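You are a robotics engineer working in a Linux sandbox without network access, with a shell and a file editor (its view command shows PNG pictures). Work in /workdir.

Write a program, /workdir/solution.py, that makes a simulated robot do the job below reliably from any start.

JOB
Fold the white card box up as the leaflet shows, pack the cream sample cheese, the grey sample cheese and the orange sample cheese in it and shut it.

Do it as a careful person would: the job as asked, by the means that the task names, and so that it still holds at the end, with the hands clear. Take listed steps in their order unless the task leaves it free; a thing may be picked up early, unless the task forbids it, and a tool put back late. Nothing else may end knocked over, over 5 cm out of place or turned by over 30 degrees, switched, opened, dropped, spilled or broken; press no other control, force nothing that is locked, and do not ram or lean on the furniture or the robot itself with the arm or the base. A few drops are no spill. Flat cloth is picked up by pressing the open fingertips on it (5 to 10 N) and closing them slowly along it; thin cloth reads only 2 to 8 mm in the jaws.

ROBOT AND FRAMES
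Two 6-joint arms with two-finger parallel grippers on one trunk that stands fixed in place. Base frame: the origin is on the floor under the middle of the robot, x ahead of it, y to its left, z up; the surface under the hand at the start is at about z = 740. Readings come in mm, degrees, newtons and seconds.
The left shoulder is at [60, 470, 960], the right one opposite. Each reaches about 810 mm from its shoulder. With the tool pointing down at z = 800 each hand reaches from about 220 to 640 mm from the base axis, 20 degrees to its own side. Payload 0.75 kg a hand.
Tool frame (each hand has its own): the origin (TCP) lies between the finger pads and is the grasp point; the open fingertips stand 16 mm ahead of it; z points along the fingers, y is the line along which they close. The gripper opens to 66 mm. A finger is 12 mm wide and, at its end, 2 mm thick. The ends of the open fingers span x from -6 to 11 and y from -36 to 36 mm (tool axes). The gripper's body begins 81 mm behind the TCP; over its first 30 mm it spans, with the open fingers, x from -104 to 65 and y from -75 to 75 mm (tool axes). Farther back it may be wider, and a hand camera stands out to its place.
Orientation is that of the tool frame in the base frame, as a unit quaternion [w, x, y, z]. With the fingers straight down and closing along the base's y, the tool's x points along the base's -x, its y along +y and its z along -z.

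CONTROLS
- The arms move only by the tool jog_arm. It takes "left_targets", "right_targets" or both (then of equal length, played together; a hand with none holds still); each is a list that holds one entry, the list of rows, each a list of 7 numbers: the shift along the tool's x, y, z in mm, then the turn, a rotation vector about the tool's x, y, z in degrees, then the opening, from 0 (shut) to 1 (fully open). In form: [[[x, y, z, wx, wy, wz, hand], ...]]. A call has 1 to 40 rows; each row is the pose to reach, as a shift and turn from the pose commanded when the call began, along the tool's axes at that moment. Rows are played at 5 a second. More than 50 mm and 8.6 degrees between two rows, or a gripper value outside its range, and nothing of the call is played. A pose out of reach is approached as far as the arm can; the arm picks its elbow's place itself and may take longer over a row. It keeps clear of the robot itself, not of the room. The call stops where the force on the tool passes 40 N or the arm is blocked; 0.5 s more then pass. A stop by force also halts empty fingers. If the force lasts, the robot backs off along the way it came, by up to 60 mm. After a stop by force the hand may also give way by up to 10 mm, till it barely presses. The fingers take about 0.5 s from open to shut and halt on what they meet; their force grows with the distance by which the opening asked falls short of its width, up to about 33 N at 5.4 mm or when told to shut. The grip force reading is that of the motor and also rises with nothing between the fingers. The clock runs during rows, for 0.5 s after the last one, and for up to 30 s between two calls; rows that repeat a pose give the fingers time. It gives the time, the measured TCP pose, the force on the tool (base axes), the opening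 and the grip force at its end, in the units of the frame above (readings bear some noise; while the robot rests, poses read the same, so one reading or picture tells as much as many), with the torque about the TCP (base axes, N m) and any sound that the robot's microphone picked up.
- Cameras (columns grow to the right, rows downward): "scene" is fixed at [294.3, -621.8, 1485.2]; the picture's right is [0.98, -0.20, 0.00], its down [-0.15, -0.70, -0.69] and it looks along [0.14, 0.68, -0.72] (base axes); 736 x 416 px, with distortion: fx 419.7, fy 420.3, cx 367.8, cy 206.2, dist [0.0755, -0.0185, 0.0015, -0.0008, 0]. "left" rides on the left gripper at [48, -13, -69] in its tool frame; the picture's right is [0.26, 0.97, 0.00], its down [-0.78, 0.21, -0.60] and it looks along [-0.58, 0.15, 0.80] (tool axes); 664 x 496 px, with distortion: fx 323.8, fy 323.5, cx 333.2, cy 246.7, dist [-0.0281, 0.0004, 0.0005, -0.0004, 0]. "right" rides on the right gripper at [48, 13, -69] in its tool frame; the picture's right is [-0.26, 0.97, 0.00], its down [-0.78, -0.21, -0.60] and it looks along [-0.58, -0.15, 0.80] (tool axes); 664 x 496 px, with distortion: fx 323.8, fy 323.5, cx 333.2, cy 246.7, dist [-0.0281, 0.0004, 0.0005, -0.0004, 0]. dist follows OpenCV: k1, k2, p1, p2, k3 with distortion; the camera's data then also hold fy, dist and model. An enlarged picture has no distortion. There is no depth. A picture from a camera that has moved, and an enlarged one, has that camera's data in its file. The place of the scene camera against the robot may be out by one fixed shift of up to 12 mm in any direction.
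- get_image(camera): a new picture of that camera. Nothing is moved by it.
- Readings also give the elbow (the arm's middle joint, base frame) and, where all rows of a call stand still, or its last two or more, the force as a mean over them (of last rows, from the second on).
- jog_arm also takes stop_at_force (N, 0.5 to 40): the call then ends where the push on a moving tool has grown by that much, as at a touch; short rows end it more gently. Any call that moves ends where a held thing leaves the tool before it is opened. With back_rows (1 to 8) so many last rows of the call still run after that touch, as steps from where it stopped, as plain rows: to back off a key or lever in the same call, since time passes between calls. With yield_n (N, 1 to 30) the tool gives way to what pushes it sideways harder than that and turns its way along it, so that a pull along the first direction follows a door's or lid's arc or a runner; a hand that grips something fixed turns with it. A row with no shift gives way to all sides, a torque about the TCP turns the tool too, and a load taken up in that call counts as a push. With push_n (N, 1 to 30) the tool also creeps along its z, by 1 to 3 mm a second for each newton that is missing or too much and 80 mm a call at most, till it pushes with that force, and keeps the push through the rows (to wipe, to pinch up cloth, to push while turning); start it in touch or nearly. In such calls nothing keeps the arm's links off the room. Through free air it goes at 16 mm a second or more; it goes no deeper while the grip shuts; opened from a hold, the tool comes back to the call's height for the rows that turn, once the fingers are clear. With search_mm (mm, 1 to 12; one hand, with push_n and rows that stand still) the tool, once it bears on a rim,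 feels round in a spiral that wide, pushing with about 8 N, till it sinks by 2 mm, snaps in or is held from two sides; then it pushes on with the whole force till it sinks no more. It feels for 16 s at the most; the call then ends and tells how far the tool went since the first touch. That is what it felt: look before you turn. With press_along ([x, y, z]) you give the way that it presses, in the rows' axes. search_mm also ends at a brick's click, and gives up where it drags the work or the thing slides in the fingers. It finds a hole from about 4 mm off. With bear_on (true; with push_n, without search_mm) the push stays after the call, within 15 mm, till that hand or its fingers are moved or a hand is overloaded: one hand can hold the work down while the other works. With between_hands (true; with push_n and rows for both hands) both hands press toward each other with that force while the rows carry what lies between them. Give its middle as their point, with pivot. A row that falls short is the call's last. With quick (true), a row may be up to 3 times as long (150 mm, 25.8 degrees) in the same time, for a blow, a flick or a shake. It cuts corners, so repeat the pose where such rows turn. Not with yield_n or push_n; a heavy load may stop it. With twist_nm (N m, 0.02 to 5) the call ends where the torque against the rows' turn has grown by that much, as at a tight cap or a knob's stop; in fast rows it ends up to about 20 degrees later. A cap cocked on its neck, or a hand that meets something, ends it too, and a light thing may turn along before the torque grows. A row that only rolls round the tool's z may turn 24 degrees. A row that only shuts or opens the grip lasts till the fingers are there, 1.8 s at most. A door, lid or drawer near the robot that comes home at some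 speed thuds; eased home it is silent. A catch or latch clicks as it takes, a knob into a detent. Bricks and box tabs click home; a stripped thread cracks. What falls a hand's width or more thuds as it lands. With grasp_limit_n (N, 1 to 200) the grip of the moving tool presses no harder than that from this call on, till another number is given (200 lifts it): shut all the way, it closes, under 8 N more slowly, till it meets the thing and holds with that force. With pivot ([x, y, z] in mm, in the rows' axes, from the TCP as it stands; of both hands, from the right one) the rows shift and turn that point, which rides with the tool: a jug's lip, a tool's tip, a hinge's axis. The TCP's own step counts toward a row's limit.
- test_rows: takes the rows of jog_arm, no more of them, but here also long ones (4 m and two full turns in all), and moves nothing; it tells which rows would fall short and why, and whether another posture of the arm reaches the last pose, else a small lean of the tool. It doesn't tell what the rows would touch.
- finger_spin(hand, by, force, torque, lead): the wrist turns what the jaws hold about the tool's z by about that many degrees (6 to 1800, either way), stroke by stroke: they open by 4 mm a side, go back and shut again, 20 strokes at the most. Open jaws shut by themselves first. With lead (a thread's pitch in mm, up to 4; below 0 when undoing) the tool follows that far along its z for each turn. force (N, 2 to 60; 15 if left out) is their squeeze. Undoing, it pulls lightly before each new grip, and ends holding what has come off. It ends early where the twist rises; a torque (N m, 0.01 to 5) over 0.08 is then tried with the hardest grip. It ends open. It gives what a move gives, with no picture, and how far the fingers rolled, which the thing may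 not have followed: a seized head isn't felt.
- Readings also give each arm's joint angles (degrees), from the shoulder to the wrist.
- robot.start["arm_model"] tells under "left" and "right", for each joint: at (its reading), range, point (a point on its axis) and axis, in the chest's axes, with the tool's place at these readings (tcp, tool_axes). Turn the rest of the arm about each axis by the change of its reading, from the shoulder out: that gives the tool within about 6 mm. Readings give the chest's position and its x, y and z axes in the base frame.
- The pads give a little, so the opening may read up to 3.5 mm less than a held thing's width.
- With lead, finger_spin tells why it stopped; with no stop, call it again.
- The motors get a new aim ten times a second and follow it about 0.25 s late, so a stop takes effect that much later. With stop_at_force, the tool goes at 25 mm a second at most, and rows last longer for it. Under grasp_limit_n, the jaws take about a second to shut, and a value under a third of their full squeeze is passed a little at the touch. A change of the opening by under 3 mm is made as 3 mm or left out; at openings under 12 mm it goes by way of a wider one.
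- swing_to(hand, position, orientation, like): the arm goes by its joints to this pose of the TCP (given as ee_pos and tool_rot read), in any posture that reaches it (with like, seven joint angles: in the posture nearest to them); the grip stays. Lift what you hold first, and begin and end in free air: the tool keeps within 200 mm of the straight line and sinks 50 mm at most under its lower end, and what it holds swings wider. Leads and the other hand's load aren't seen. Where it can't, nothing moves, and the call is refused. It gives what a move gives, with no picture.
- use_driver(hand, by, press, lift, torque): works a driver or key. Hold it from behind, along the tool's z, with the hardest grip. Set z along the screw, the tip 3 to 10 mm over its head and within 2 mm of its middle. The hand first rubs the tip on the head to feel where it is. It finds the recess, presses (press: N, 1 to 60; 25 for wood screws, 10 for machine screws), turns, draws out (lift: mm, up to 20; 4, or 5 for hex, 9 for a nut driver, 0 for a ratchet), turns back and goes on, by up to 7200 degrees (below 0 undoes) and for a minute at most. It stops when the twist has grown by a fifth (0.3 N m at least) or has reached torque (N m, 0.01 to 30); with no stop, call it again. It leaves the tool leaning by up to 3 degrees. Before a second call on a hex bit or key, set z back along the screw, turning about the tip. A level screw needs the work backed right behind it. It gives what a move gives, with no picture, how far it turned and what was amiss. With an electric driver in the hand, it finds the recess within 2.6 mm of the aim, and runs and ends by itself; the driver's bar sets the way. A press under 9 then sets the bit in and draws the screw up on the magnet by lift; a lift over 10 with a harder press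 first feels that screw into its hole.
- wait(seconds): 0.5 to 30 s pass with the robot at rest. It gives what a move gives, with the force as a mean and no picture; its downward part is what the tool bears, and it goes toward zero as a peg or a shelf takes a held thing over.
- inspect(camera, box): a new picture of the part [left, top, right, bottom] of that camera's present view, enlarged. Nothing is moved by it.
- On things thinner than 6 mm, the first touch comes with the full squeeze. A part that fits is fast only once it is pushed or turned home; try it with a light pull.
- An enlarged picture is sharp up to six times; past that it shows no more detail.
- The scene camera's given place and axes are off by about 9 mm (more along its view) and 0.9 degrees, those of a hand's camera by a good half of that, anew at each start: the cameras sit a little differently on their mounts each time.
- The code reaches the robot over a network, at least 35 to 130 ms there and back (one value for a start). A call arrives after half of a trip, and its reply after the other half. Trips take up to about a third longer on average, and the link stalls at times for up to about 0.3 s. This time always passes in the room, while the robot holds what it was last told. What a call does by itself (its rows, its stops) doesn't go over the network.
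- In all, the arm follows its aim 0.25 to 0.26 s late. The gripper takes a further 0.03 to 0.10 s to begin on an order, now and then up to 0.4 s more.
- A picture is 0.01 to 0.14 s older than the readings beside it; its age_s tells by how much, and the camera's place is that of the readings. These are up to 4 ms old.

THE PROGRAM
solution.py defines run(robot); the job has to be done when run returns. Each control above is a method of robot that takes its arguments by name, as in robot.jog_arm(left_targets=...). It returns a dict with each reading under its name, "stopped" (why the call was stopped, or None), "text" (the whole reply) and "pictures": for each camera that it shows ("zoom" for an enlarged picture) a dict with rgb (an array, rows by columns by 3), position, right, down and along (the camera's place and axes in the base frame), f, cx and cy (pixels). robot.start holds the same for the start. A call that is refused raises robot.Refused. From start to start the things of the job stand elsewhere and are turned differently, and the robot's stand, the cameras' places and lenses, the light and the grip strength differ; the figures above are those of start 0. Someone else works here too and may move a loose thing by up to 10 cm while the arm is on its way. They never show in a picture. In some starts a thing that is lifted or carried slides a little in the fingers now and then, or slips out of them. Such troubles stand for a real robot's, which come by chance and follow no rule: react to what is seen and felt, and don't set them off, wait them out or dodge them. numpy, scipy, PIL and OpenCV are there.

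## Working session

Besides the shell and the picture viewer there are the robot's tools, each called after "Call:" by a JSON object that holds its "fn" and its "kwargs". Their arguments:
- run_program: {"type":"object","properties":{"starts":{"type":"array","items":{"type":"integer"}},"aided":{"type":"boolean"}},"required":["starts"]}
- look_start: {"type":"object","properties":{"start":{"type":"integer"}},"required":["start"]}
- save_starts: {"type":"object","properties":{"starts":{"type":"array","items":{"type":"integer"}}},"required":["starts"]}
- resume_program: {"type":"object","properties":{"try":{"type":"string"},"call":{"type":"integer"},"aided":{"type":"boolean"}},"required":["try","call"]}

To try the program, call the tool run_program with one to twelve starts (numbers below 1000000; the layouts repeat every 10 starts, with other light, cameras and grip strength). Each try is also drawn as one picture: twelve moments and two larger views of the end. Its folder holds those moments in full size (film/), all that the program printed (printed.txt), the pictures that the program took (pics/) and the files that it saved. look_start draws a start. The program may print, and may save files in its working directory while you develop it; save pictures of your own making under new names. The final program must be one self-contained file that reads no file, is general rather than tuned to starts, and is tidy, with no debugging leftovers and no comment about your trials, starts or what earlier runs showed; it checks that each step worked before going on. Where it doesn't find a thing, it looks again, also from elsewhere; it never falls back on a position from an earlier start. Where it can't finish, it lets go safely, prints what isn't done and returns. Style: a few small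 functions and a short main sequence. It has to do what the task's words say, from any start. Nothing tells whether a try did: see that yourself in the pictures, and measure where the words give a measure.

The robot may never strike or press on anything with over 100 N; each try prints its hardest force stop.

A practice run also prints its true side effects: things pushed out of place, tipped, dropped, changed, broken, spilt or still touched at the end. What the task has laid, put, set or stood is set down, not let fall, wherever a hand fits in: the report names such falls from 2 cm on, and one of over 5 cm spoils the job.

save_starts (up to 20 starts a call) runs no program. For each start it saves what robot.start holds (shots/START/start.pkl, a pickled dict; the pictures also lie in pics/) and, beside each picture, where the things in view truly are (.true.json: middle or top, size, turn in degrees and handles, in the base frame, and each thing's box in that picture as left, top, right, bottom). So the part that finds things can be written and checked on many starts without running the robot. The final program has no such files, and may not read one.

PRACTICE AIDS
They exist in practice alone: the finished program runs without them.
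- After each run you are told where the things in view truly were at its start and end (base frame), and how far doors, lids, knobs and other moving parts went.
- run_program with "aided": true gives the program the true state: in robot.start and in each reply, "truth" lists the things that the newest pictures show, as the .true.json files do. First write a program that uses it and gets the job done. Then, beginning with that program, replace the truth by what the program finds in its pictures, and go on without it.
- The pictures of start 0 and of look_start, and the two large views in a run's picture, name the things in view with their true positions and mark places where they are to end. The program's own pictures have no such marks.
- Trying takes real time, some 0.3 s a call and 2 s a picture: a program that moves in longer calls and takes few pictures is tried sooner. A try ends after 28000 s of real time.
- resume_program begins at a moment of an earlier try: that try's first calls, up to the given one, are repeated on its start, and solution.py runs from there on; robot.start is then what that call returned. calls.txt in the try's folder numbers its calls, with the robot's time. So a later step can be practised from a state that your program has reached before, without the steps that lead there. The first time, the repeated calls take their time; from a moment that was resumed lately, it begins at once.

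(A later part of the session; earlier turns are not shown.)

```bash
cd /workdir && wc -l src/*.py && cat src/a_kin.py src/b_box.py src/c_vision.py
```

```text
   89 src/a_kin.py
  108 src/b_box.py
  171 src/c_vision.py
  196 src/d_move.py
   83 src/e_calib.py
   84 src/e_look.py
  276 src/f_stance.py
   94 src/g_fold.py
   33 src/h_find.py
  107 src/h_pack.py
   74 src/i_shut.py
   88 src/y_main.py
 1403 total
"""Fold a pizza-style card box from its flat blank, pack three cheeses in it and shut it."""
from contextlib import contextmanager, suppress
from functools import partial

import cv2
import numpy as np
from scipy.spatial.transform import Rotation

X, Y, Z = np.eye(3)
SIDES = ("left", "right")


class Failed(Exception):
    """A step could not be done."""


# ---------------------------------------------------------------- poses and arm kinematics

def unit(v):
    return np.asarray(v, float) / np.linalg.norm(v)


def unit_rows(v):
    return v / (np.linalg.norm(v, axis=-1, keepdims=True) + 1e-9)


def turn(axis, degrees, about=(0, 0, 0)):
    """4 x 4 turn about an axis through a point."""
    m = np.eye(4)
    k = np.array([[0, -axis[2], axis[1]], [axis[2], 0, -axis[0]], [-axis[1], axis[0], 0]])
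    a = np.radians(degrees)
    m[:3, :3] += np.sin(a) * k + (1 - np.cos(a)) * k @ k
    m[:3, 3] = about - m[:3, :3] @ about
    return m


def motion(shift, rotvec=(0, 0, 0)):
    """4 x 4 pose from a shift (mm) and a rotation vector (degrees)."""
    m = np.eye(4)
    m[:3, :3] = Rotation.from_rotvec(np.radians(rotvec)).as_matrix()
    m[:3, 3] = shift
    return m


def shift_and_turn(m):
    return np.r_[m[:3, 3], np.degrees(Rotation.from_matrix(m[:3, :3]).as_rotvec())]


def apply(m, points):
    return np.asarray(points, float) @ m[:3, :3].T + m[:3, 3]


SHOULDER = {"left": np.array([60., 470, 960]), "right": np.array([60., -470, 960])}
JOINT_SIGN = {"left": np.array([-1, 1, 1, -1, 1, -1]), "right": np.ones(6)}
UPPER_ARM, FOREARM, HAND = np.array([60., 0, 300]), 300.0, 199.7


def forward(side, q):
    """Tool pose at six joint angles."""
    q = q * JOINT_SIGN[side]
    return (motion(SHOULDER[side]) @ turn(Z, q[0]) @ turn(Y, q[1]) @ motion(UPPER_ARM)
            @ turn(Y, q[2] - 90) @ motion(FOREARM * X) @ turn(X, q[3]) @ turn(Y, q[4]) @ turn(X, q[5])
            @ motion(HAND * X) @ turn(Y, 90))


def inverse(side, pose):
    """Joint angles for a tool pose (elbow up, wrist bent down); None if it is out of reach."""
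    w = pose[:3, 3] - HAND * pose[:3, 2] - SHOULDER[side]
    flat, span, upper = np.hypot(w[0], w[1]), np.linalg.norm(w), np.linalg.norm(UPPER_ARM)
    if span > upper + FOREARM - 3:
        return None
    rise = np.arctan2(w[2], flat) + np.arccos((upper ** 2 + span ** 2 - FOREARM ** 2) / (2 * upper * span))
    dip = np.degrees(np.arctan2(upper * np.sin(rise) - w[2], flat - upper * np.cos(rise)))
    heading = np.degrees(np.arctan2(w[1], w[0]))
    shoulder = np.degrees(np.arctan2(UPPER_ARM[2], UPPER_ARM[0]) - rise)
    wrist = (turn(Z, heading) @ turn(Y, dip)).T[:3, :3] @ (pose @ turn(Y, -90))[:3, :3]
    q = np.r_[heading, shoulder, dip - shoulder + 90, Rotation.from_matrix(wrist).as_euler("XYX", degrees=True)]
    return q * JOINT_SIGN[side] if q[1] < 67 and q[4] < 123 and max(abs(q[3]), abs(q[5])) < 171 else None



def jacobian(side, q, tip=(0, 0, 0)):
    """Shift (mm) of a point of the tool and turn (radians) per radian of each joint, in base axes."""
    now, columns = forward(side, q), []
    for step in np.eye(6) * 0.01:
        then = forward(side, q + step)
        spin = Rotation.from_matrix(then[:3, :3] @ now[:3, :3].T).as_rotvec()
        columns.append(np.r_[apply(then, tip) - apply(now, tip), spin] / np.radians(0.01))
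    return np.array(columns).T

# ---------------------------------------------------------------- the box as hinged panels
# Box frame: origin in the middle of the floor panel, y toward the double front wall, z up.

def both_halves(half):
    return half + [(-x, y) for x, y in half[::-1]]


def panel_table():
    """name: (parent, point on the crease, axis that folds it inward, outline on the flat blank)."""
    table = {
        "floor": (None, None, None, both_halves([(76.5, 81.5), (76.5, -81.5)])),
        "front": ("floor", (0, 81.5, 0), X, both_halves([(78, 130.5), (78, 86.6), (76.5, 81.5)])),
        "rim": ("front", (0, 130.5, 0), X, both_halves([(74, 137.5), (74, 130.5)])),
        "inner": ("rim", (0, 137.5, 0), X, both_halves([(24.6, 184.6), (26.4, 187.6), (57.5, 187.6), (60, 184.6),
                                                        (70.7, 184.6), (74.3, 137.5)])),
        "back": ("floor", (0, -81.5, 0), -X, both_halves([(77, -81.5), (77, -130.5)])),
        "lid": ("back", (0, -130.5, 0), -X, both_halves([(73.2, -130.5), (73.2, -283.5)])),
        "flap": ("lid", (0, -283.5, 0), -X, both_halves([(67.7, -283.5), (56.1, -325.2)])),
    }
    for s in (1, -1):
        for name, parent, crease, axis, outline in (
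            ("side", "floor", (76.5, 0), -s * Y, [(76.5, 78.4), (126, 78.4), (126, -78.4), (76.5, -78.4)]),
            ("front ear", ("side", s), (0, 78.4), X,
             [(79.7, 78.4), (79.7, 138.5), (113.4, 138.5), (124, 118.4), (124, 78.4)]),
            ("back ear", ("side", s), (0, -78.4), -X,
             [(79.7, -78.4), (124, -78.4), (124, -114.4), (113.9, -134.7), (79.7, -134.7)]),
            ("wing", "lid", (71.7, 0), -s * Y, [(73.2, -136.9), (81, -138.4), (89.9, -144.2), (97.3, -153.3),
                                                (105.9, -166.8), (113.7, -182), (113.7, -261.4), (73.2, -277.4)]),
        ):
            table[name, s] = (parent, (s * crease[0], crease[1], 0), axis, [(s * x, y) for x, y in outline[::s]])
    return table


PANELS = panel_table()
FOLDS = list(PANELS)[1:]
HALF_CARD = 1.5
SLOTS = [[(a, 77.3), (a, 73.1), (b, 73.1), (b, 77.3)] for a, b in ((23.9, 60.8), (-60.8, -23.9))]


def box_pose(state):
    x, y, z, tip_x, tip_y, yaw = state["box"]
    return motion((x, y, z)) @ turn(Z, yaw) @ turn(X, tip_x) @ turn(Y, tip_y)


def panel_poses(folds, root=np.eye(4)):
    """Where each panel's part of the flat blank has gone, at these fold angles."""
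    poses = {"floor": root}
    for name, angle in zip(FOLDS, folds):
        parent, point, axis, _ = PANELS[name]
        poses[name] = poses[parent] @ turn(axis, angle, point)
    return poses


def outline_samples(step=4):
    """Points along all panel borders: place, outward normal, panel, and the panel across a crease (or -1)."""
    names, found = list(PANELS), []
    outlines = [(i, PANELS[name][3]) for i, name in enumerate(names)] + [(0, slot) for slot in SLOTS]
    for i, outline in outlines:
        for a, b in zip(np.array(outline), np.roll(outline, -1, 0)):
            length = np.linalg.norm(b - a)
            normal = np.array([a[1] - b[1], b[0] - a[0]]) / length
            count = int(length / step) if length > 6 else 0
            for t in (np.arange(count) + 0.5) / max(count, 1):
                p = a + t * (b - a)
                across = [j for j, name in enumerate(names) if j != i and cv2.pointPolygonTest(
                    np.float32(PANELS[name][3]), tuple(p + 0.5 * normal), False) > 0]
                found.append((*p, 0, *normal, 0, i, across[0] if across else -1))
    found = np.array(found)
    return found[:, :3], found[:, 3:6], found[:, 6].astype(int), found[:, 7].astype(int)


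def half_planes(outline):
    """A matrix that takes x, y, 1 to the distances outside each side of the outline's hull."""
    hull = cv2.convexHull(np.float32(outline))[:, 0]
    normals = unit_rows((np.roll(hull, -1, 0) - hull) @ [[0, -1], [1, 0]])
    return np.c_[normals, -(normals * hull).sum(1)].T


EDGE_POINT, EDGE_NORMAL, EDGE_PANEL, EDGE_ACROSS = outline_samples()
HULLS = [half_planes(outline) for *_, outline in PANELS.values()]


def on_panels(state, points, panels):
    """Base-frame places of points given on the flat blank."""
    poses = np.array(list(panel_poses(state["folds"], box_pose(state)).values()))[panels]
    return np.einsum("nij,nj->ni", poses[:, :3, :3], points) + poses[:, :3, 3]


def visible_edges(state, eye):
    """Border points that stand out as seen from eye: flat places, outward normals and panels."""
    poses = panel_poses(state["folds"], box_pose(state))
    eyes = np.array([apply(np.linalg.inv(m), eye) for m in poses.values()])
    facing = np.sign(eyes[:, 2])
    points = EDGE_POINT + np.outer(facing[EDGE_PANEL], HALF_CARD * Z)
    crease = EDGE_ACROSS >= 0
    points[crease] += EDGE_NORMAL[crease] * HALF_CARD * 0.7
    sight = unit_rows(eyes[EDGE_PANEL] - points)
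    keep = (abs(sight[:, 2]) > 0.15) & (~crease | (facing[EDGE_PANEL] < 0) & (facing[EDGE_ACROSS] > 0))
    world = on_panels(state, points, EDGE_PANEL)
    for i, m in enumerate(poses.values()):
        local = (world - m[:3, 3]) @ m[:3, :3]
        behind = np.flatnonzero(keep & (local[:, 2] * facing[i] < 0) & (EDGE_PANEL != i) & (EDGE_ACROSS != i))
        local = local[behind]
        hit = local + (eyes[i] - local) * (local[:, 2] / (local[:, 2] - eyes[i, 2]))[:, None]
        keep[behind] = (hit[:, :2] @ HULLS[i][:2] + HULLS[i][2]).max(1) > 2
    return points[keep], EDGE_NORMAL[keep], EDGE_PANEL[keep]


# ---------------------------------------------------------------- cameras and model fitting
# A state holds the box pose, the fold angles and the errors of the robot's own figures:
# per arm six joint offsets and a shoulder shift, per camera a shift, a turn and a focal error.

TABLE_Z = 740.0


def first_state():
    state = {"box": np.array([420, 0, TABLE_Z + HALF_CARD, 0, 0, 0]), "folds": np.zeros(len(FOLDS))}
    state.update({side + " arm": np.zeros(9) for side in SIDES})
    state.update({name: np.zeros(7) for name in (*SIDES, "scene")})
    return state


def arm_error(state, side, q):
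    """The motion that takes the tool from where it is read to where it is."""
    error = state[side + " arm"]
    return motion(error[6:]) @ forward(side, q + error[:6]) @ np.linalg.inv(forward(side, q))


class View:
    """One picture, with its camera and the edge images that the fits use."""

    def __init__(self, name, picture, q=None):
        self.name, self.q, self.lens, self.slopes = name, q, picture, {}
        self.pose = np.eye(4)
        self.pose[:3] = np.column_stack([picture[k] for k in ("right", "down", "along", "position")])
        self.rgb = picture["rgb"].astype(np.float32)
        self.white = np.log(self.rgb[..., 2] + 20)
        self.wood = np.log(self.rgb[..., 0] + 20) - self.white
        smooth = cv2.GaussianBlur(self.rgb, (0, 0), 1)
        dark = smooth.max(2) < 0.42 * np.percentile(smooth[..., 2], 95)
        dark = cv2.morphologyEx(dark.astype(np.uint8), cv2.MORPH_OPEN, np.ones((9, 9)))
        self.clear = np.zeros(dark.shape, np.float32)
        self.clear[4:-4, 4:-4] = 1 - cv2.dilate(dark, np.ones((9, 9)))[4:-4, 4:-4]

    def camera(self, state):
        pose = self.pose @ motion(state[self.name][:3], state[self.name][3:6])
        return pose if self.q is None else arm_error(state, self.name, self.q) @ pose

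    def project(self, state, points):
        p = apply(np.linalg.inv(self.camera(state)), points)
        x, y = (np.clip(p[..., i] / np.maximum(p[..., 2], 1), -2, 2) for i in (0, 1))
        k1, k2, p1, p2, k3 = self.lens.get("dist", np.zeros(5))
        r = np.minimum(x * x + y * y, 3)
        s = 1 + r * (k1 + r * (k2 + r * k3)) + state[self.name][6] / 100
        x, y = x * s + 2 * p1 * x * y + p2 * (r + 2 * x * x), y * s + p1 * (r + 2 * y * y) + 2 * p2 * x * y
        return np.stack([self.lens["cx"] + self.lens["f"] * x,
                         self.lens["cy"] + self.lens.get("fy", self.lens["f"]) * y], -1)

    def edges(self, state):
        """The model's visible border points, with their pixels and their outward normals in the picture."""
        points, normals, panels = visible_edges(state, self.camera(state)[:3, 3])
        at, out, along = (self.project(state, on_panels(state, p, panels))
                          for p in (points, points + normals, points + np.cross(Z, normals)))
        across = unit_rows((along - at) @ [[0, 1], [-1, 0]])
        return points, panels, at, across * np.sign(((out - at) * across).sum(1))[:, None]

    def drop(self, image, blur, pixels, normals):
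        """How steeply an image falls along the normals at these pixels."""
        if (image, blur) not in self.slopes:
            smooth = cv2.GaussianBlur(getattr(self, image), (0, 0), blur)
            self.slopes[image, blur] = np.dstack([cv2.Sobel(smooth, -1, *d) * self.clear * blur / 8
                                                  for d in ((1, 0), (0, 1))])
        return -(sample(self.slopes[image, blur], pixels) * normals).sum(-1)

    def match(self, state, reach):
        """For each border point the card edge within reach pixels: points, panels, pixels, normals, found."""
        points, panels, at, normals = self.edges(state)
        steps = np.arange(-reach, reach + 0.01, 0.25)
        pixels = at[:, None] + steps[:, None] * normals[:, None]
        drop = self.drop("white", max(0.8, reach / 8), pixels, normals[:, None])
        best = (np.minimum(drop, 0.1 + 0.1 * drop) * (1 - 0.5 * (steps / reach) ** 2)).argmax(1)
        index = np.arange(len(at))
        found = (drop[index, best] > 0.03) & (best > 0) & (best < len(steps) - 1)
        seen = sample(self.clear, at[:, None])[:, 0] > 0.9
        return [a[seen] for a in (points, panels, pixels[index, best] - 0.3 * normals, normals, found)]


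def sample(image, pixels):
    if not pixels.size:
        return np.zeros(pixels.shape[:2] + image.shape[2:])
    return cv2.remap(image, np.float32(pixels), None, cv2.INTER_LINEAR)


def fit(state, views, spread, prior=None, reaches=(14, 9, 6, 4, 2.5, 2.5)):
    """Fit the entries of the state that have a spread to the card's edges; also gives their covariance."""
    prior = prior or state
    free = [(key, i, s) for key, sd in spread.items() for i, s in enumerate(sd) if s > 0]

    def moved(change):
        new = {key: value.copy() for key, value in state.items()}
        for (key, i, _), d in zip(free, change):
            new[key][i] += d
        return new

    stiffness = np.diag([s ** -2.0 for _, _, s in free])
    for reach in reaches:
        blocks = []
        for view in views:
            *matches, found = view.match(state, reach)
            points, panels, pixels, normals = (a[found] for a in matches)
            world = on_panels(state, points, panels)

            def misfit(s, key=None):
                at = view.project(s, on_panels(s, points, panels) if key in ("box", "folds") else world)
                return ((at - pixels) * normals).sum(1)

            now = misfit(state)
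            blocks.append(np.column_stack([now] + [
                (misfit(moved(d), key) - now) / 0.01 if key.split()[0] in ("box", "folds", view.name) else 0 * now
                for d, (key, _, _) in zip(np.eye(len(free)) * 0.01, free)]))
        misfits, slopes = np.vstack(blocks)[:, 0], np.vstack(blocks)[:, 1:]
        pull = stiffness @ [prior[key][i] - state[key][i] for key, i, _ in free]
        change = np.zeros(len(free))
        for _ in range(6):
            weight = 0.25 / (1 + ((misfits + slopes @ change) / (reach / 4)) ** 2)
            information = slopes.T @ (slopes * weight[:, None]) + stiffness
            change = np.linalg.solve(information, pull - slopes.T @ (weight * misfits))
        state = moved(change)
    return state, np.linalg.inv(information)


def agreement(state, views, panels=None):
    """Share of the model's border points in clear view that lie on an edge, and how many those are."""
    hits = []
    for view in views:
        _, on, _, _, found = view.match(state, 2.5)
        hits += [f for f, i in zip(found, on) if panels is None or list(PANELS)[i] in panels]
    return (np.mean(hits) if hits else 0.0), int(np.sum(hits))


def outline_score(view, pixels, normals, blur):
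    """How well each set of pixels follows a card edge against the wooden table."""
    white = view.drop("white", blur, pixels, normals)
    wood = -view.drop("wood", blur, pixels, normals)
    return np.clip(np.minimum(white, wood), 0, 0.06).sum(1)


def search_box(state, views, reach, swing):
    """Try places within reach mm and turns within swing degrees; gives the state that suits the pictures best."""
    steps = np.arange(-reach, reach + 1, 6.0)
    shifts = np.array([(x, y, 0) for x in steps for y in steps])
    best = (-1, None)
    for yaw in np.arange(-swing, swing + 1, 3):
        trial, score = dict(state, box=state["box"] + [0, 0, 0, 0, 0, yaw]), 0
        for view in views:
            points, panels, _, normals = (a[::5] for a in view.edges(trial))
            pixels = view.project(trial, on_panels(trial, points, panels) + shifts[:, None])
            blur = 2.5 * view.lens["f"] / np.linalg.norm(view.pose[:3, 3] - state["box"][:3])
            score += outline_score(view, pixels, normals, np.clip(blur, 1.5, 5))
        if score.max() > best[0]:
            best = (score.max(), dict(trial, box=trial["box"] + np.r_[shifts[score.argmax()], 0, 0, 0]))
    return best[1]


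def search_wrist(state, view):
    """Coarse turn of a wrist that brings the model onto the blank in its camera's picture."""
    steps = np.arange(-48, 49, 3.0)
    shifts = np.array([(x, y) for x in steps for y in steps])
    best = (-1, None)
    for roll in range(-6, 7, 2):
        trial = dict(state, **{view.name: state[view.name] + [0, 0, 0, 0, 0, roll, 0]})
        _, _, at, normals = view.edges(trial)
        score = outline_score(view, at[::2] + shifts[:, None], normals[::2], 3)
        if score.max() > best[0]:
            x, y = np.degrees(shifts[score.argmax()] / view.lens["f"]) * 0.85
            best = (score.max(), dict(state, **{view.name: trial[view.name] + [0, 0, 0, y, -x, 0, 0]}))
    return best[1]
```

```bash
cd /workdir && cat src/d_move.py src/e_calib.py src/e_look.py
```

```text
# ---------------------------------------------------------------- moving the hands

FULL_OPENING = 66.0
OVERLOAD = 38.5
STICTION = np.array([0.25, 0.9, 0.55, 0.25, 0.27, 0.5])  # degrees by which each joint trails its aim
SAG = np.array([0, 1.25, 0.35, 0, 0.2, 0])  # degrees by which each joint hangs below its aim
STIFFNESS = np.array([60, 290, 250, 20, 40, 12])  # N m per radian


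class Aim:
    """A tool pose given by where a point of the tool goes, with an opening and a force to exert there."""

    def __init__(self, point, pointing, closing, tip=(3, 0, 16), opening=None, push=(0, 0, 0)):
        z = unit(pointing)
        y = unit(closing - z * (z @ closing))
        self.pose = np.eye(4)
        self.pose[:3, :3] = np.column_stack([np.cross(y, z), y, z])
        self.pose[:3, 3] = point - self.pose[:3, :3] @ tip
        self.tip, self.opening, self.push = tip, opening, push


def between(a, b, t):
    step = shift_and_turn(np.linalg.inv(a) @ b) * t
    return a @ motion(step[:3], step[3:])


class Hand:
    """One arm: where it was last aimed, and which way its joints' friction is loaded."""

    def __init__(self, side):
        self.side = side
        self.command = None
        self.row = np.r_[np.zeros(6), FULL_OPENING, np.zeros(6)]  # joint angles, opening, joint preload
        self.lag = np.zeros(6)

    def restart(self, command, q):
        self.command, self.row, self.lag = command, np.r_[q, self.row[6], np.zeros(6)], np.zeros(6)


class Rig:
    """The robot, with what it has learned about itself and the box."""

    def __init__(self, robot):
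        self.robot, self.reading = robot, robot.start
        self.state = first_state()
        self.hands = {side: Hand(side) for side in SIDES}

    def joints(self, side):
        return np.delete(self.reading[side + "_joint angles"], 2)

    def read_pose(self, side):
        w, x, y, z = self.reading[side + "_tool_rot"]
        return motion(self.reading[side + "_ee_pos"], Rotation.from_quat([x, y, z, w]).as_rotvec(degrees=True))

    def pose(self, side):
        """Where the tool truly is."""
        return arm_error(self.state, side, self.joints(side)) @ self.read_pose(side)

    def goal(self, side):
        """Where the tool is meant to be."""
        error = self.state[side + " arm"]
        return motion(error[6:]) @ forward(side, self.hands[side].row[:6] + error[:6])

    def solve(self, side, pose):
        """Joint readings at which the tool is truly at this pose, or None."""
        error = self.state[side + " arm"]
        q = inverse(side, motion(-error[6:]) @ pose)
        return None if q is None else q - error[:6]

    def swing(self, side, q):
        """Go to a posture by the joints; after this the commanded pose is known exactly."""
        pose = forward(side, q)
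        x, y, z, w = Rotation.from_matrix(pose[:3, :3]).as_quat()
        self.reading = self.robot.swing_to(hand=side, position=pose[:3, 3].tolist(), orientation=[w, x, y, z],
                                           like=np.insert(q, 2, 0).tolist())
        self.hands[side].restart(pose, q)

    def plan(self, side, aims, speed):
        """Rows of joint angles, opening and joint preload, in one list per aim."""
        row, pose, legs = self.hands[side].row, self.goal(side), []
        for aim in aims:
            q = self.solve(side, aim.pose)
            if q is None:
                raise Failed(f"the {side} hand cannot reach {aim.pose[:3, 3].round()}")
            torque = jacobian(side, q, aim.tip)[:3].T @ aim.push / 1000
            end = np.r_[q, row[6] if aim.opening is None else aim.opening, np.degrees(torque / STIFFNESS)]
            step = shift_and_turn(np.linalg.inv(pose) @ aim.pose)
            count = int(1 + max(np.linalg.norm(step[:3]) * 5 / speed,
                                max(np.linalg.norm(step[3:]) / 6.5, abs(q - row[:6]).max() / 10) / max(speed / 200, 1)))
            leg = np.linspace(row, end, count + 1)
            for i in range(1, count):
                straight = self.solve(side, between(pose, aim.pose, i / count))
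                leg[i, :6] = np.nan if straight is None else straight
            if not abs(np.diff(leg[:, :6], axis=0)).max() < 25:
                leg = np.linspace(row, end, 2 * count + 1)
            legs.append(leg)
            row, pose = end, aim.pose
        return legs

    def move(self, speed=200, options=None, **paths):
        """Take one or both hands through their aims, in step with each other."""
        legs = {side: self.plan(side, path, speed) for side, path in paths.items()}
        tracks = {side: [self.hands[side].row] for side in legs}
        for i in range(max(map(len, legs.values()))):
            count = max(len(leg[i]) - 1 for leg in legs.values() if i < len(leg))
            for side, track in tracks.items():
                leg = legs[side][i] if i < len(legs[side]) else np.array([track[-1]] * 2)
                at = np.arange(1, count + 1) / count * (len(leg) - 1)
                track += list(np.array([np.interp(at, range(len(leg)), column) for column in leg.T]).T)
        self.play({side: self.commands(side, track[1:]) for side, track in tracks.items()}, **(options or {}))
        for side in paths:
            free = self.goal(side)[2, 3] > TABLE_Z + 70 and not self.hands[side].row[7:].any()
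            if free and np.linalg.norm((self.pose(side) - self.goal(side))[:3, 3]) > 24:
                raise Failed(f"the {side} hand is off its course")

    def commands(self, side, track):
        """Commanded poses that lead each joint by its friction, sag and preload, so that it follows the track."""
        hand, commands = self.hands[side], []
        for row in track:
            hand.lag = np.clip(hand.lag + (row[:6] - hand.row[:6]) * 2, -STICTION, STICTION)
            hand.row = row
            commands.append((forward(side, row[:6] + row[7:] + hand.lag - SAG), row[6] / FULL_OPENING))
        return commands

    def play(self, aims, **options):
        aims = self.in_short_rows(aims, 3 if options.get("quick") else 1)
        for first in range(0, len(next(iter(aims.values()))), 40):
            rows = {}
            for side, poses in aims.items():
                back = np.linalg.inv(self.hands[side].command)
                rows[side + "_targets"] = [[[*shift_and_turn(back @ pose).tolist(), float(np.clip(opening, 0, 1))]
                                            for pose, opening in poses[first:first + 40]]]
                self.hands[side].command = poses[first:first + 40][-1][0]
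            self.reading = self.robot.jog_arm(**rows, **options)
            strain = max(np.linalg.norm(self.reading[side + "_ft_force"]) for side in SIDES)
            if self.reading["stopped"] or "out of reach" in self.reading["text"] or strain > OVERLOAD:
                for side in SIDES:
                    self.hands[side].restart(forward(side, self.joints(side) - SAG), self.joints(side))
                raise Failed(f"the arm was stopped: {self.reading['stopped'] or 'too hard or too far'}")

    def rise(self, side):
        """Let go, lift a hand straight up, and learn its commanded pose anew."""
        now, opening = self.pose(side), min(self.reading[side + "_gripper_width"] + 8, FULL_OPENING)
        homeward = unit(SHOULDER[side] - now[:3, 3])
        lifts = [motion(h * Z + (h > 70) * 20 * homeward) @ now for h in (0, 0, 0, 30, 60, 120)]
        track = [np.r_[q, opening, np.zeros(6)] for q in (self.solve(side, pose) for pose in lifts) if q is not None]
        if track and now[2, 3] < TABLE_Z + 200:
            self.play({side: self.commands(side, track)})
        self.swing(side, self.hands[side].row[:6] - SAG)

    def in_short_rows(self, aims, stretch):
        """Split rows that are longer than a call allows."""
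        short, last = {side: [] for side in aims}, {side: self.hands[side].command for side in aims}
        for row in zip(*aims.values()):
            steps = [shift_and_turn(np.linalg.inv(last[side]) @ pose) for side, (pose, _) in zip(aims, row)]
            count = int(1 + max(max(np.linalg.norm(s[:3]) / 48, np.linalg.norm(s[3:]) / 8.3) for s in steps) / stretch)
            for side, (pose, opening) in zip(aims, row):
                short[side] += [(between(last[side], pose, (i + 1) / count), opening) for i in range(count)]
                last[side] = pose
        return short

    def view(self, name, part=None):
        """A new picture of a camera, or an enlarged part of it."""
        if part is None:
            picture = self.robot.get_image(camera=name)["pictures"][name]
        else:
            picture = self.robot.inspect(camera=name, box=part)["pictures"]["zoom"]
        return View(name, picture, self.joints(name) if name in SIDES else None)

    def scene_view(self, middle, radius):
        """The scene camera's enlarged picture of what lies within radius mm of a point."""
        whole = View("scene", self.robot.start["pictures"]["scene"])
        ring = [middle + radius * np.array([np.cos(a), np.sin(a), 0]) for a in np.arange(0, 6.3, 0.5)]
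        pixels, size = whole.project(self.state, np.array(ring)), whole.rgb.shape[1::-1]
        low, high = np.clip(pixels.min(0), 0, np.subtract(size, 20)), np.clip(pixels.max(0), 20, size)
        return self.view("scene", [int(v) for v in (*low, *high)])


def let_go(rig):
    """Open both hands and lift them clear of the table."""
    for side in SIDES:
        for _ in range(3):
            with suppress(Failed, rig.robot.Refused):
                rig.rise(side)
                break


@contextmanager
def one_try(rig):
    """Whatever goes wrong in here ends with the hands clear, ready for another try."""
    try:
        yield
    except (Failed, rig.robot.Refused) as why:
        print("Hitch:", why)
        let_go(rig)

# ---------------------------------------------------------------- finding the box, calibrating on it

OUTWARD = {"left": 1, "right": -1}
BOX_LOOSE = [30, 30, 0, 0, 0, 10]
ARM_SPREAD = [1.5, 1.5, 1.5, 2.5, 2, 2.5, 1.5, 1.5, 1.5]
CAMERA_SPREAD = [6, 6, 6, 0.6, 0.6, 0.6, 0.4]


def leaning(side, point, lean=0.0, sway=0.0, roll=0.0):
    """Fingertips at point, leaning away from the shoulder, swayed sideways and rolled about the fingers."""
    away = np.subtract(point, SHOULDER[side])
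    m = turn(Z, np.degrees(np.arctan2(away[1], away[0]))) @ turn(Y, -lean) @ turn(X, sway) @ turn(Z, -roll)
    return Aim(np.asarray(point, float), -m[:3, 2], m[:3, 1])


def rest_pose(side):
    """Out of the scene camera's way."""
    return leaning(side, (235, OUTWARD[side] * 615, 990))


def watch_pose(side, point, height=260):
    """Above and short of a point on the table, which the hand's camera then sees past the open fingers."""
    toward = (SHOULDER[side] - point)[:2]
    short = min(175, np.linalg.norm(toward) - 150)
    aim = leaning(side, np.r_[point[:2] + short * unit(toward), TABLE_Z + height], short / 5 - 21)
    aim.opening = FULL_OPENING
    return aim


def survey_poses(rig, side):
    """Varied postures from which the wrist camera sees the blank."""
    s, poses = OUTWARD[side], []
    for x, y, height, lean, sway, roll in ((-60, 60, 170, 15, 0, 0), (-40, 60, 100, 10, 20, 60),
                                           (-80, 40, 130, 35, -20, 70), (-20, 80, 90, 5, -20, 0),
                                           (-60, 40, 110, 35, 15, -40), (0, 90, 150, 10, -10, -70),
                                           (-90, 60, 90, 0, 20, -50)):
        point = np.array([rig.state["box"][0] + x, rig.state["box"][1] - 50 + s * (y + 30), TABLE_Z + height])
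        for _ in range(30):
            pose = leaning(side, point, lean, s * sway, -s * roll)
            if inverse(side, motion(15 * unit(point - SHOULDER[side])) @ pose.pose) is not None:
                poses.append(pose)
                break
            point = point + 10 * unit((SHOULDER[side] - point) * [1, 1, 0])
    return poses


def calibrate(rig):
    """Find the flat blank and fit the errors of cameras and arms to its outline; gives the pictures used."""
    def check(views):
        if min(agreement(rig.state, [view])[0] for view in views) < 0.5:
            raise Failed("the blank was not found, or was moved meanwhile")

    rig.state = first_state()
    for side in SIDES:
        rig.swing(side, inverse(side, rest_pose(side).pose))
    scene, spread = rig.view("scene"), {"box": BOX_LOOSE, "scene": CAMERA_SPREAD}
    rig.state, _ = fit(search_box(rig.state, [scene], 180, 45), [scene], spread, reaches=(6, 4, 2.5, 2.5))
    prior, middle = dict(first_state(), box=rig.state["box"]), apply(box_pose(rig.state), (0, -70, 0))
    views = [rig.scene_view(middle, 260)]
    for side in SIDES:
        spread.update({side: CAMERA_SPREAD, side + " arm": ARM_SPREAD})
        for i, pose in enumerate(survey_poses(rig, side)):
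            rig.move(**{side: [pose]})
            views.append(rig.view(side))
            if i == 0:
                rig.state, _ = fit(search_wrist(rig.state, views[-1]), views[-1:], {side: [30, 30, 30, 5, 5, 5]})
            rig.state, _ = fit(rig.state, views, spread, prior, reaches=(14, 7, 4, 2.5))
            check(views)
        rig.move(**{side: [rest_pose(side)]})
    check([rig.scene_view(middle, 260)])
    return views + [scene]


def table_edge(state, views):
    """The x at which the wooden table begins, next to the robot."""
    xs, ys = np.arange(200, 400, 3.0), np.arange(-300, 101, 10.0)
    points = np.dstack([*np.meshgrid(xs, ys), np.full((len(ys), len(xs)), TABLE_Z)])
    wood = np.zeros(points.shape[:2], bool)
    for view in views:
        pixels = view.project(state, points)
        wood |= (sample(view.wood, pixels) > 0.4) & (sample(view.clear, pixels) > 0.5)
    return xs[np.argmax(wood.mean(0) > 0.15)]


# ---------------------------------------------------------------- keeping track of the box

WRIST_PLAY = [1, 1, 1, 0.4, 0.4, 0.4]


def with_folds(state, angles):
    return dict(state, folds=np.array([angles.get(name, now) for name, now in zip(FOLDS, state["folds"])], float))


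def evidence(state, views):
    """Border points of the model that lie on an edge of either sign, less those that do not."""
    total = 0.0
    for view in views:
        _, _, at, normals = view.edges(state)
        steps = np.arange(-2, 2.1, 1)
        drop = abs(view.drop("white", 1, at[:, None] + steps[:, None] * normals[:, None], normals[:, None]))
        strength = np.clip(drop / 0.04, 0, 1) * (1 - 0.08 * steps ** 2)
        total += (strength.max(1, initial=0) - 0.45) @ sample(view.clear, at[:, None])[:, 0]
    return total


def scan_folds(state, views, names):
    """Try all angles of these panels, one panel after the other."""
    for name in names:
        trials = [with_folds(state, {name: angle}) for angle in range(-12, 126, 3)]
        state = max(trials, key=lambda s: evidence(s, views) - 0.03 * abs(s["folds"] - state["folds"]).sum())
    return state


def fit_box(state, views, prior, reaches):
    spread = {"box": BOX_LOOSE, "folds": [3] * len(FOLDS), "left": WRIST_PLAY, "right": WRIST_PLAY}
    return fit(state, views, spread, dict(prior, box=state["box"], folds=state["folds"]), reaches)[0]


def find_box(state, views, expected, reach):
    """The state that suits the pictures best, with the box within reach mm of where it was."""
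    results = []
    for guess in (with_folds(state, expected), state)[:1 + bool(expected)]:
        guess = fit_box(search_box(guess, views, reach, reach // 12 * 3), views, state, (8, 5, 3))
        results.append(fit_box(scan_folds(guess, views, expected), views, state, (4, 2.5, 2.5)))
    return max(results, key=lambda s: evidence(s, views))


def update_box(rig, views, expected):
    """Fit the box's place and folds, searching ever wider; tells whether the pictures bear the fit out."""
    results = []
    for reach in (0, 36, 132):
        results.append(find_box(rig.state, views, expected, reach))
        if agreement(results[-1], views)[0] > 0.78:
            break
    best = max(results, key=lambda s: evidence(s, views))
    share, count = agreement(best, views)
    if share > 0.58 and count > 60:
        rig.state = dict(rig.state, box=best["box"], folds=best["folds"])
    return share > 0.58 and count > 60


def box_view(rig, radius=300):
    return rig.scene_view(apply(box_pose(rig.state), (0, -60, 20)), radius)


def glance(rig):
    """Look from where the hands are, and make sure that the box is still where they are aimed."""
    before = rig.state["box"]
    update_box(rig, [box_view(rig), rig.view("left"), rig.view("right")], {})
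    if np.any(abs(rig.state["box"] - before) > (10, 10, 1, 1, 1, 6)):
        raise Failed("the box has moved")


def survey(rig, expected=None):
    """Stand back and find the box and its folds, above all those of the panels just worked on; gives the views."""
    in_the_way = "left" if rig.robot.start["pictures"]["scene"]["position"][1] > 0 else "right"
    for aside, height, radius in ((0, 260, 300), (0, 300, 420), (60, 330, 420), (-60, 330, 420)):
        with one_try(rig):
            rig.move(**{side: [watch_pose(side, apply(box_pose(rig.state), (aside, y, 0)), height)]
                        for side, y in (("left", 40), ("right", -120))})
            views = [rig.view(side) for side in SIDES]
            rig.move(**{in_the_way: [rest_pose(in_the_way)]})
            views.insert(0, box_view(rig, radius))
            if update_box(rig, views, expected or {}):
                return views
    raise Failed("the box is not to be seen")
```

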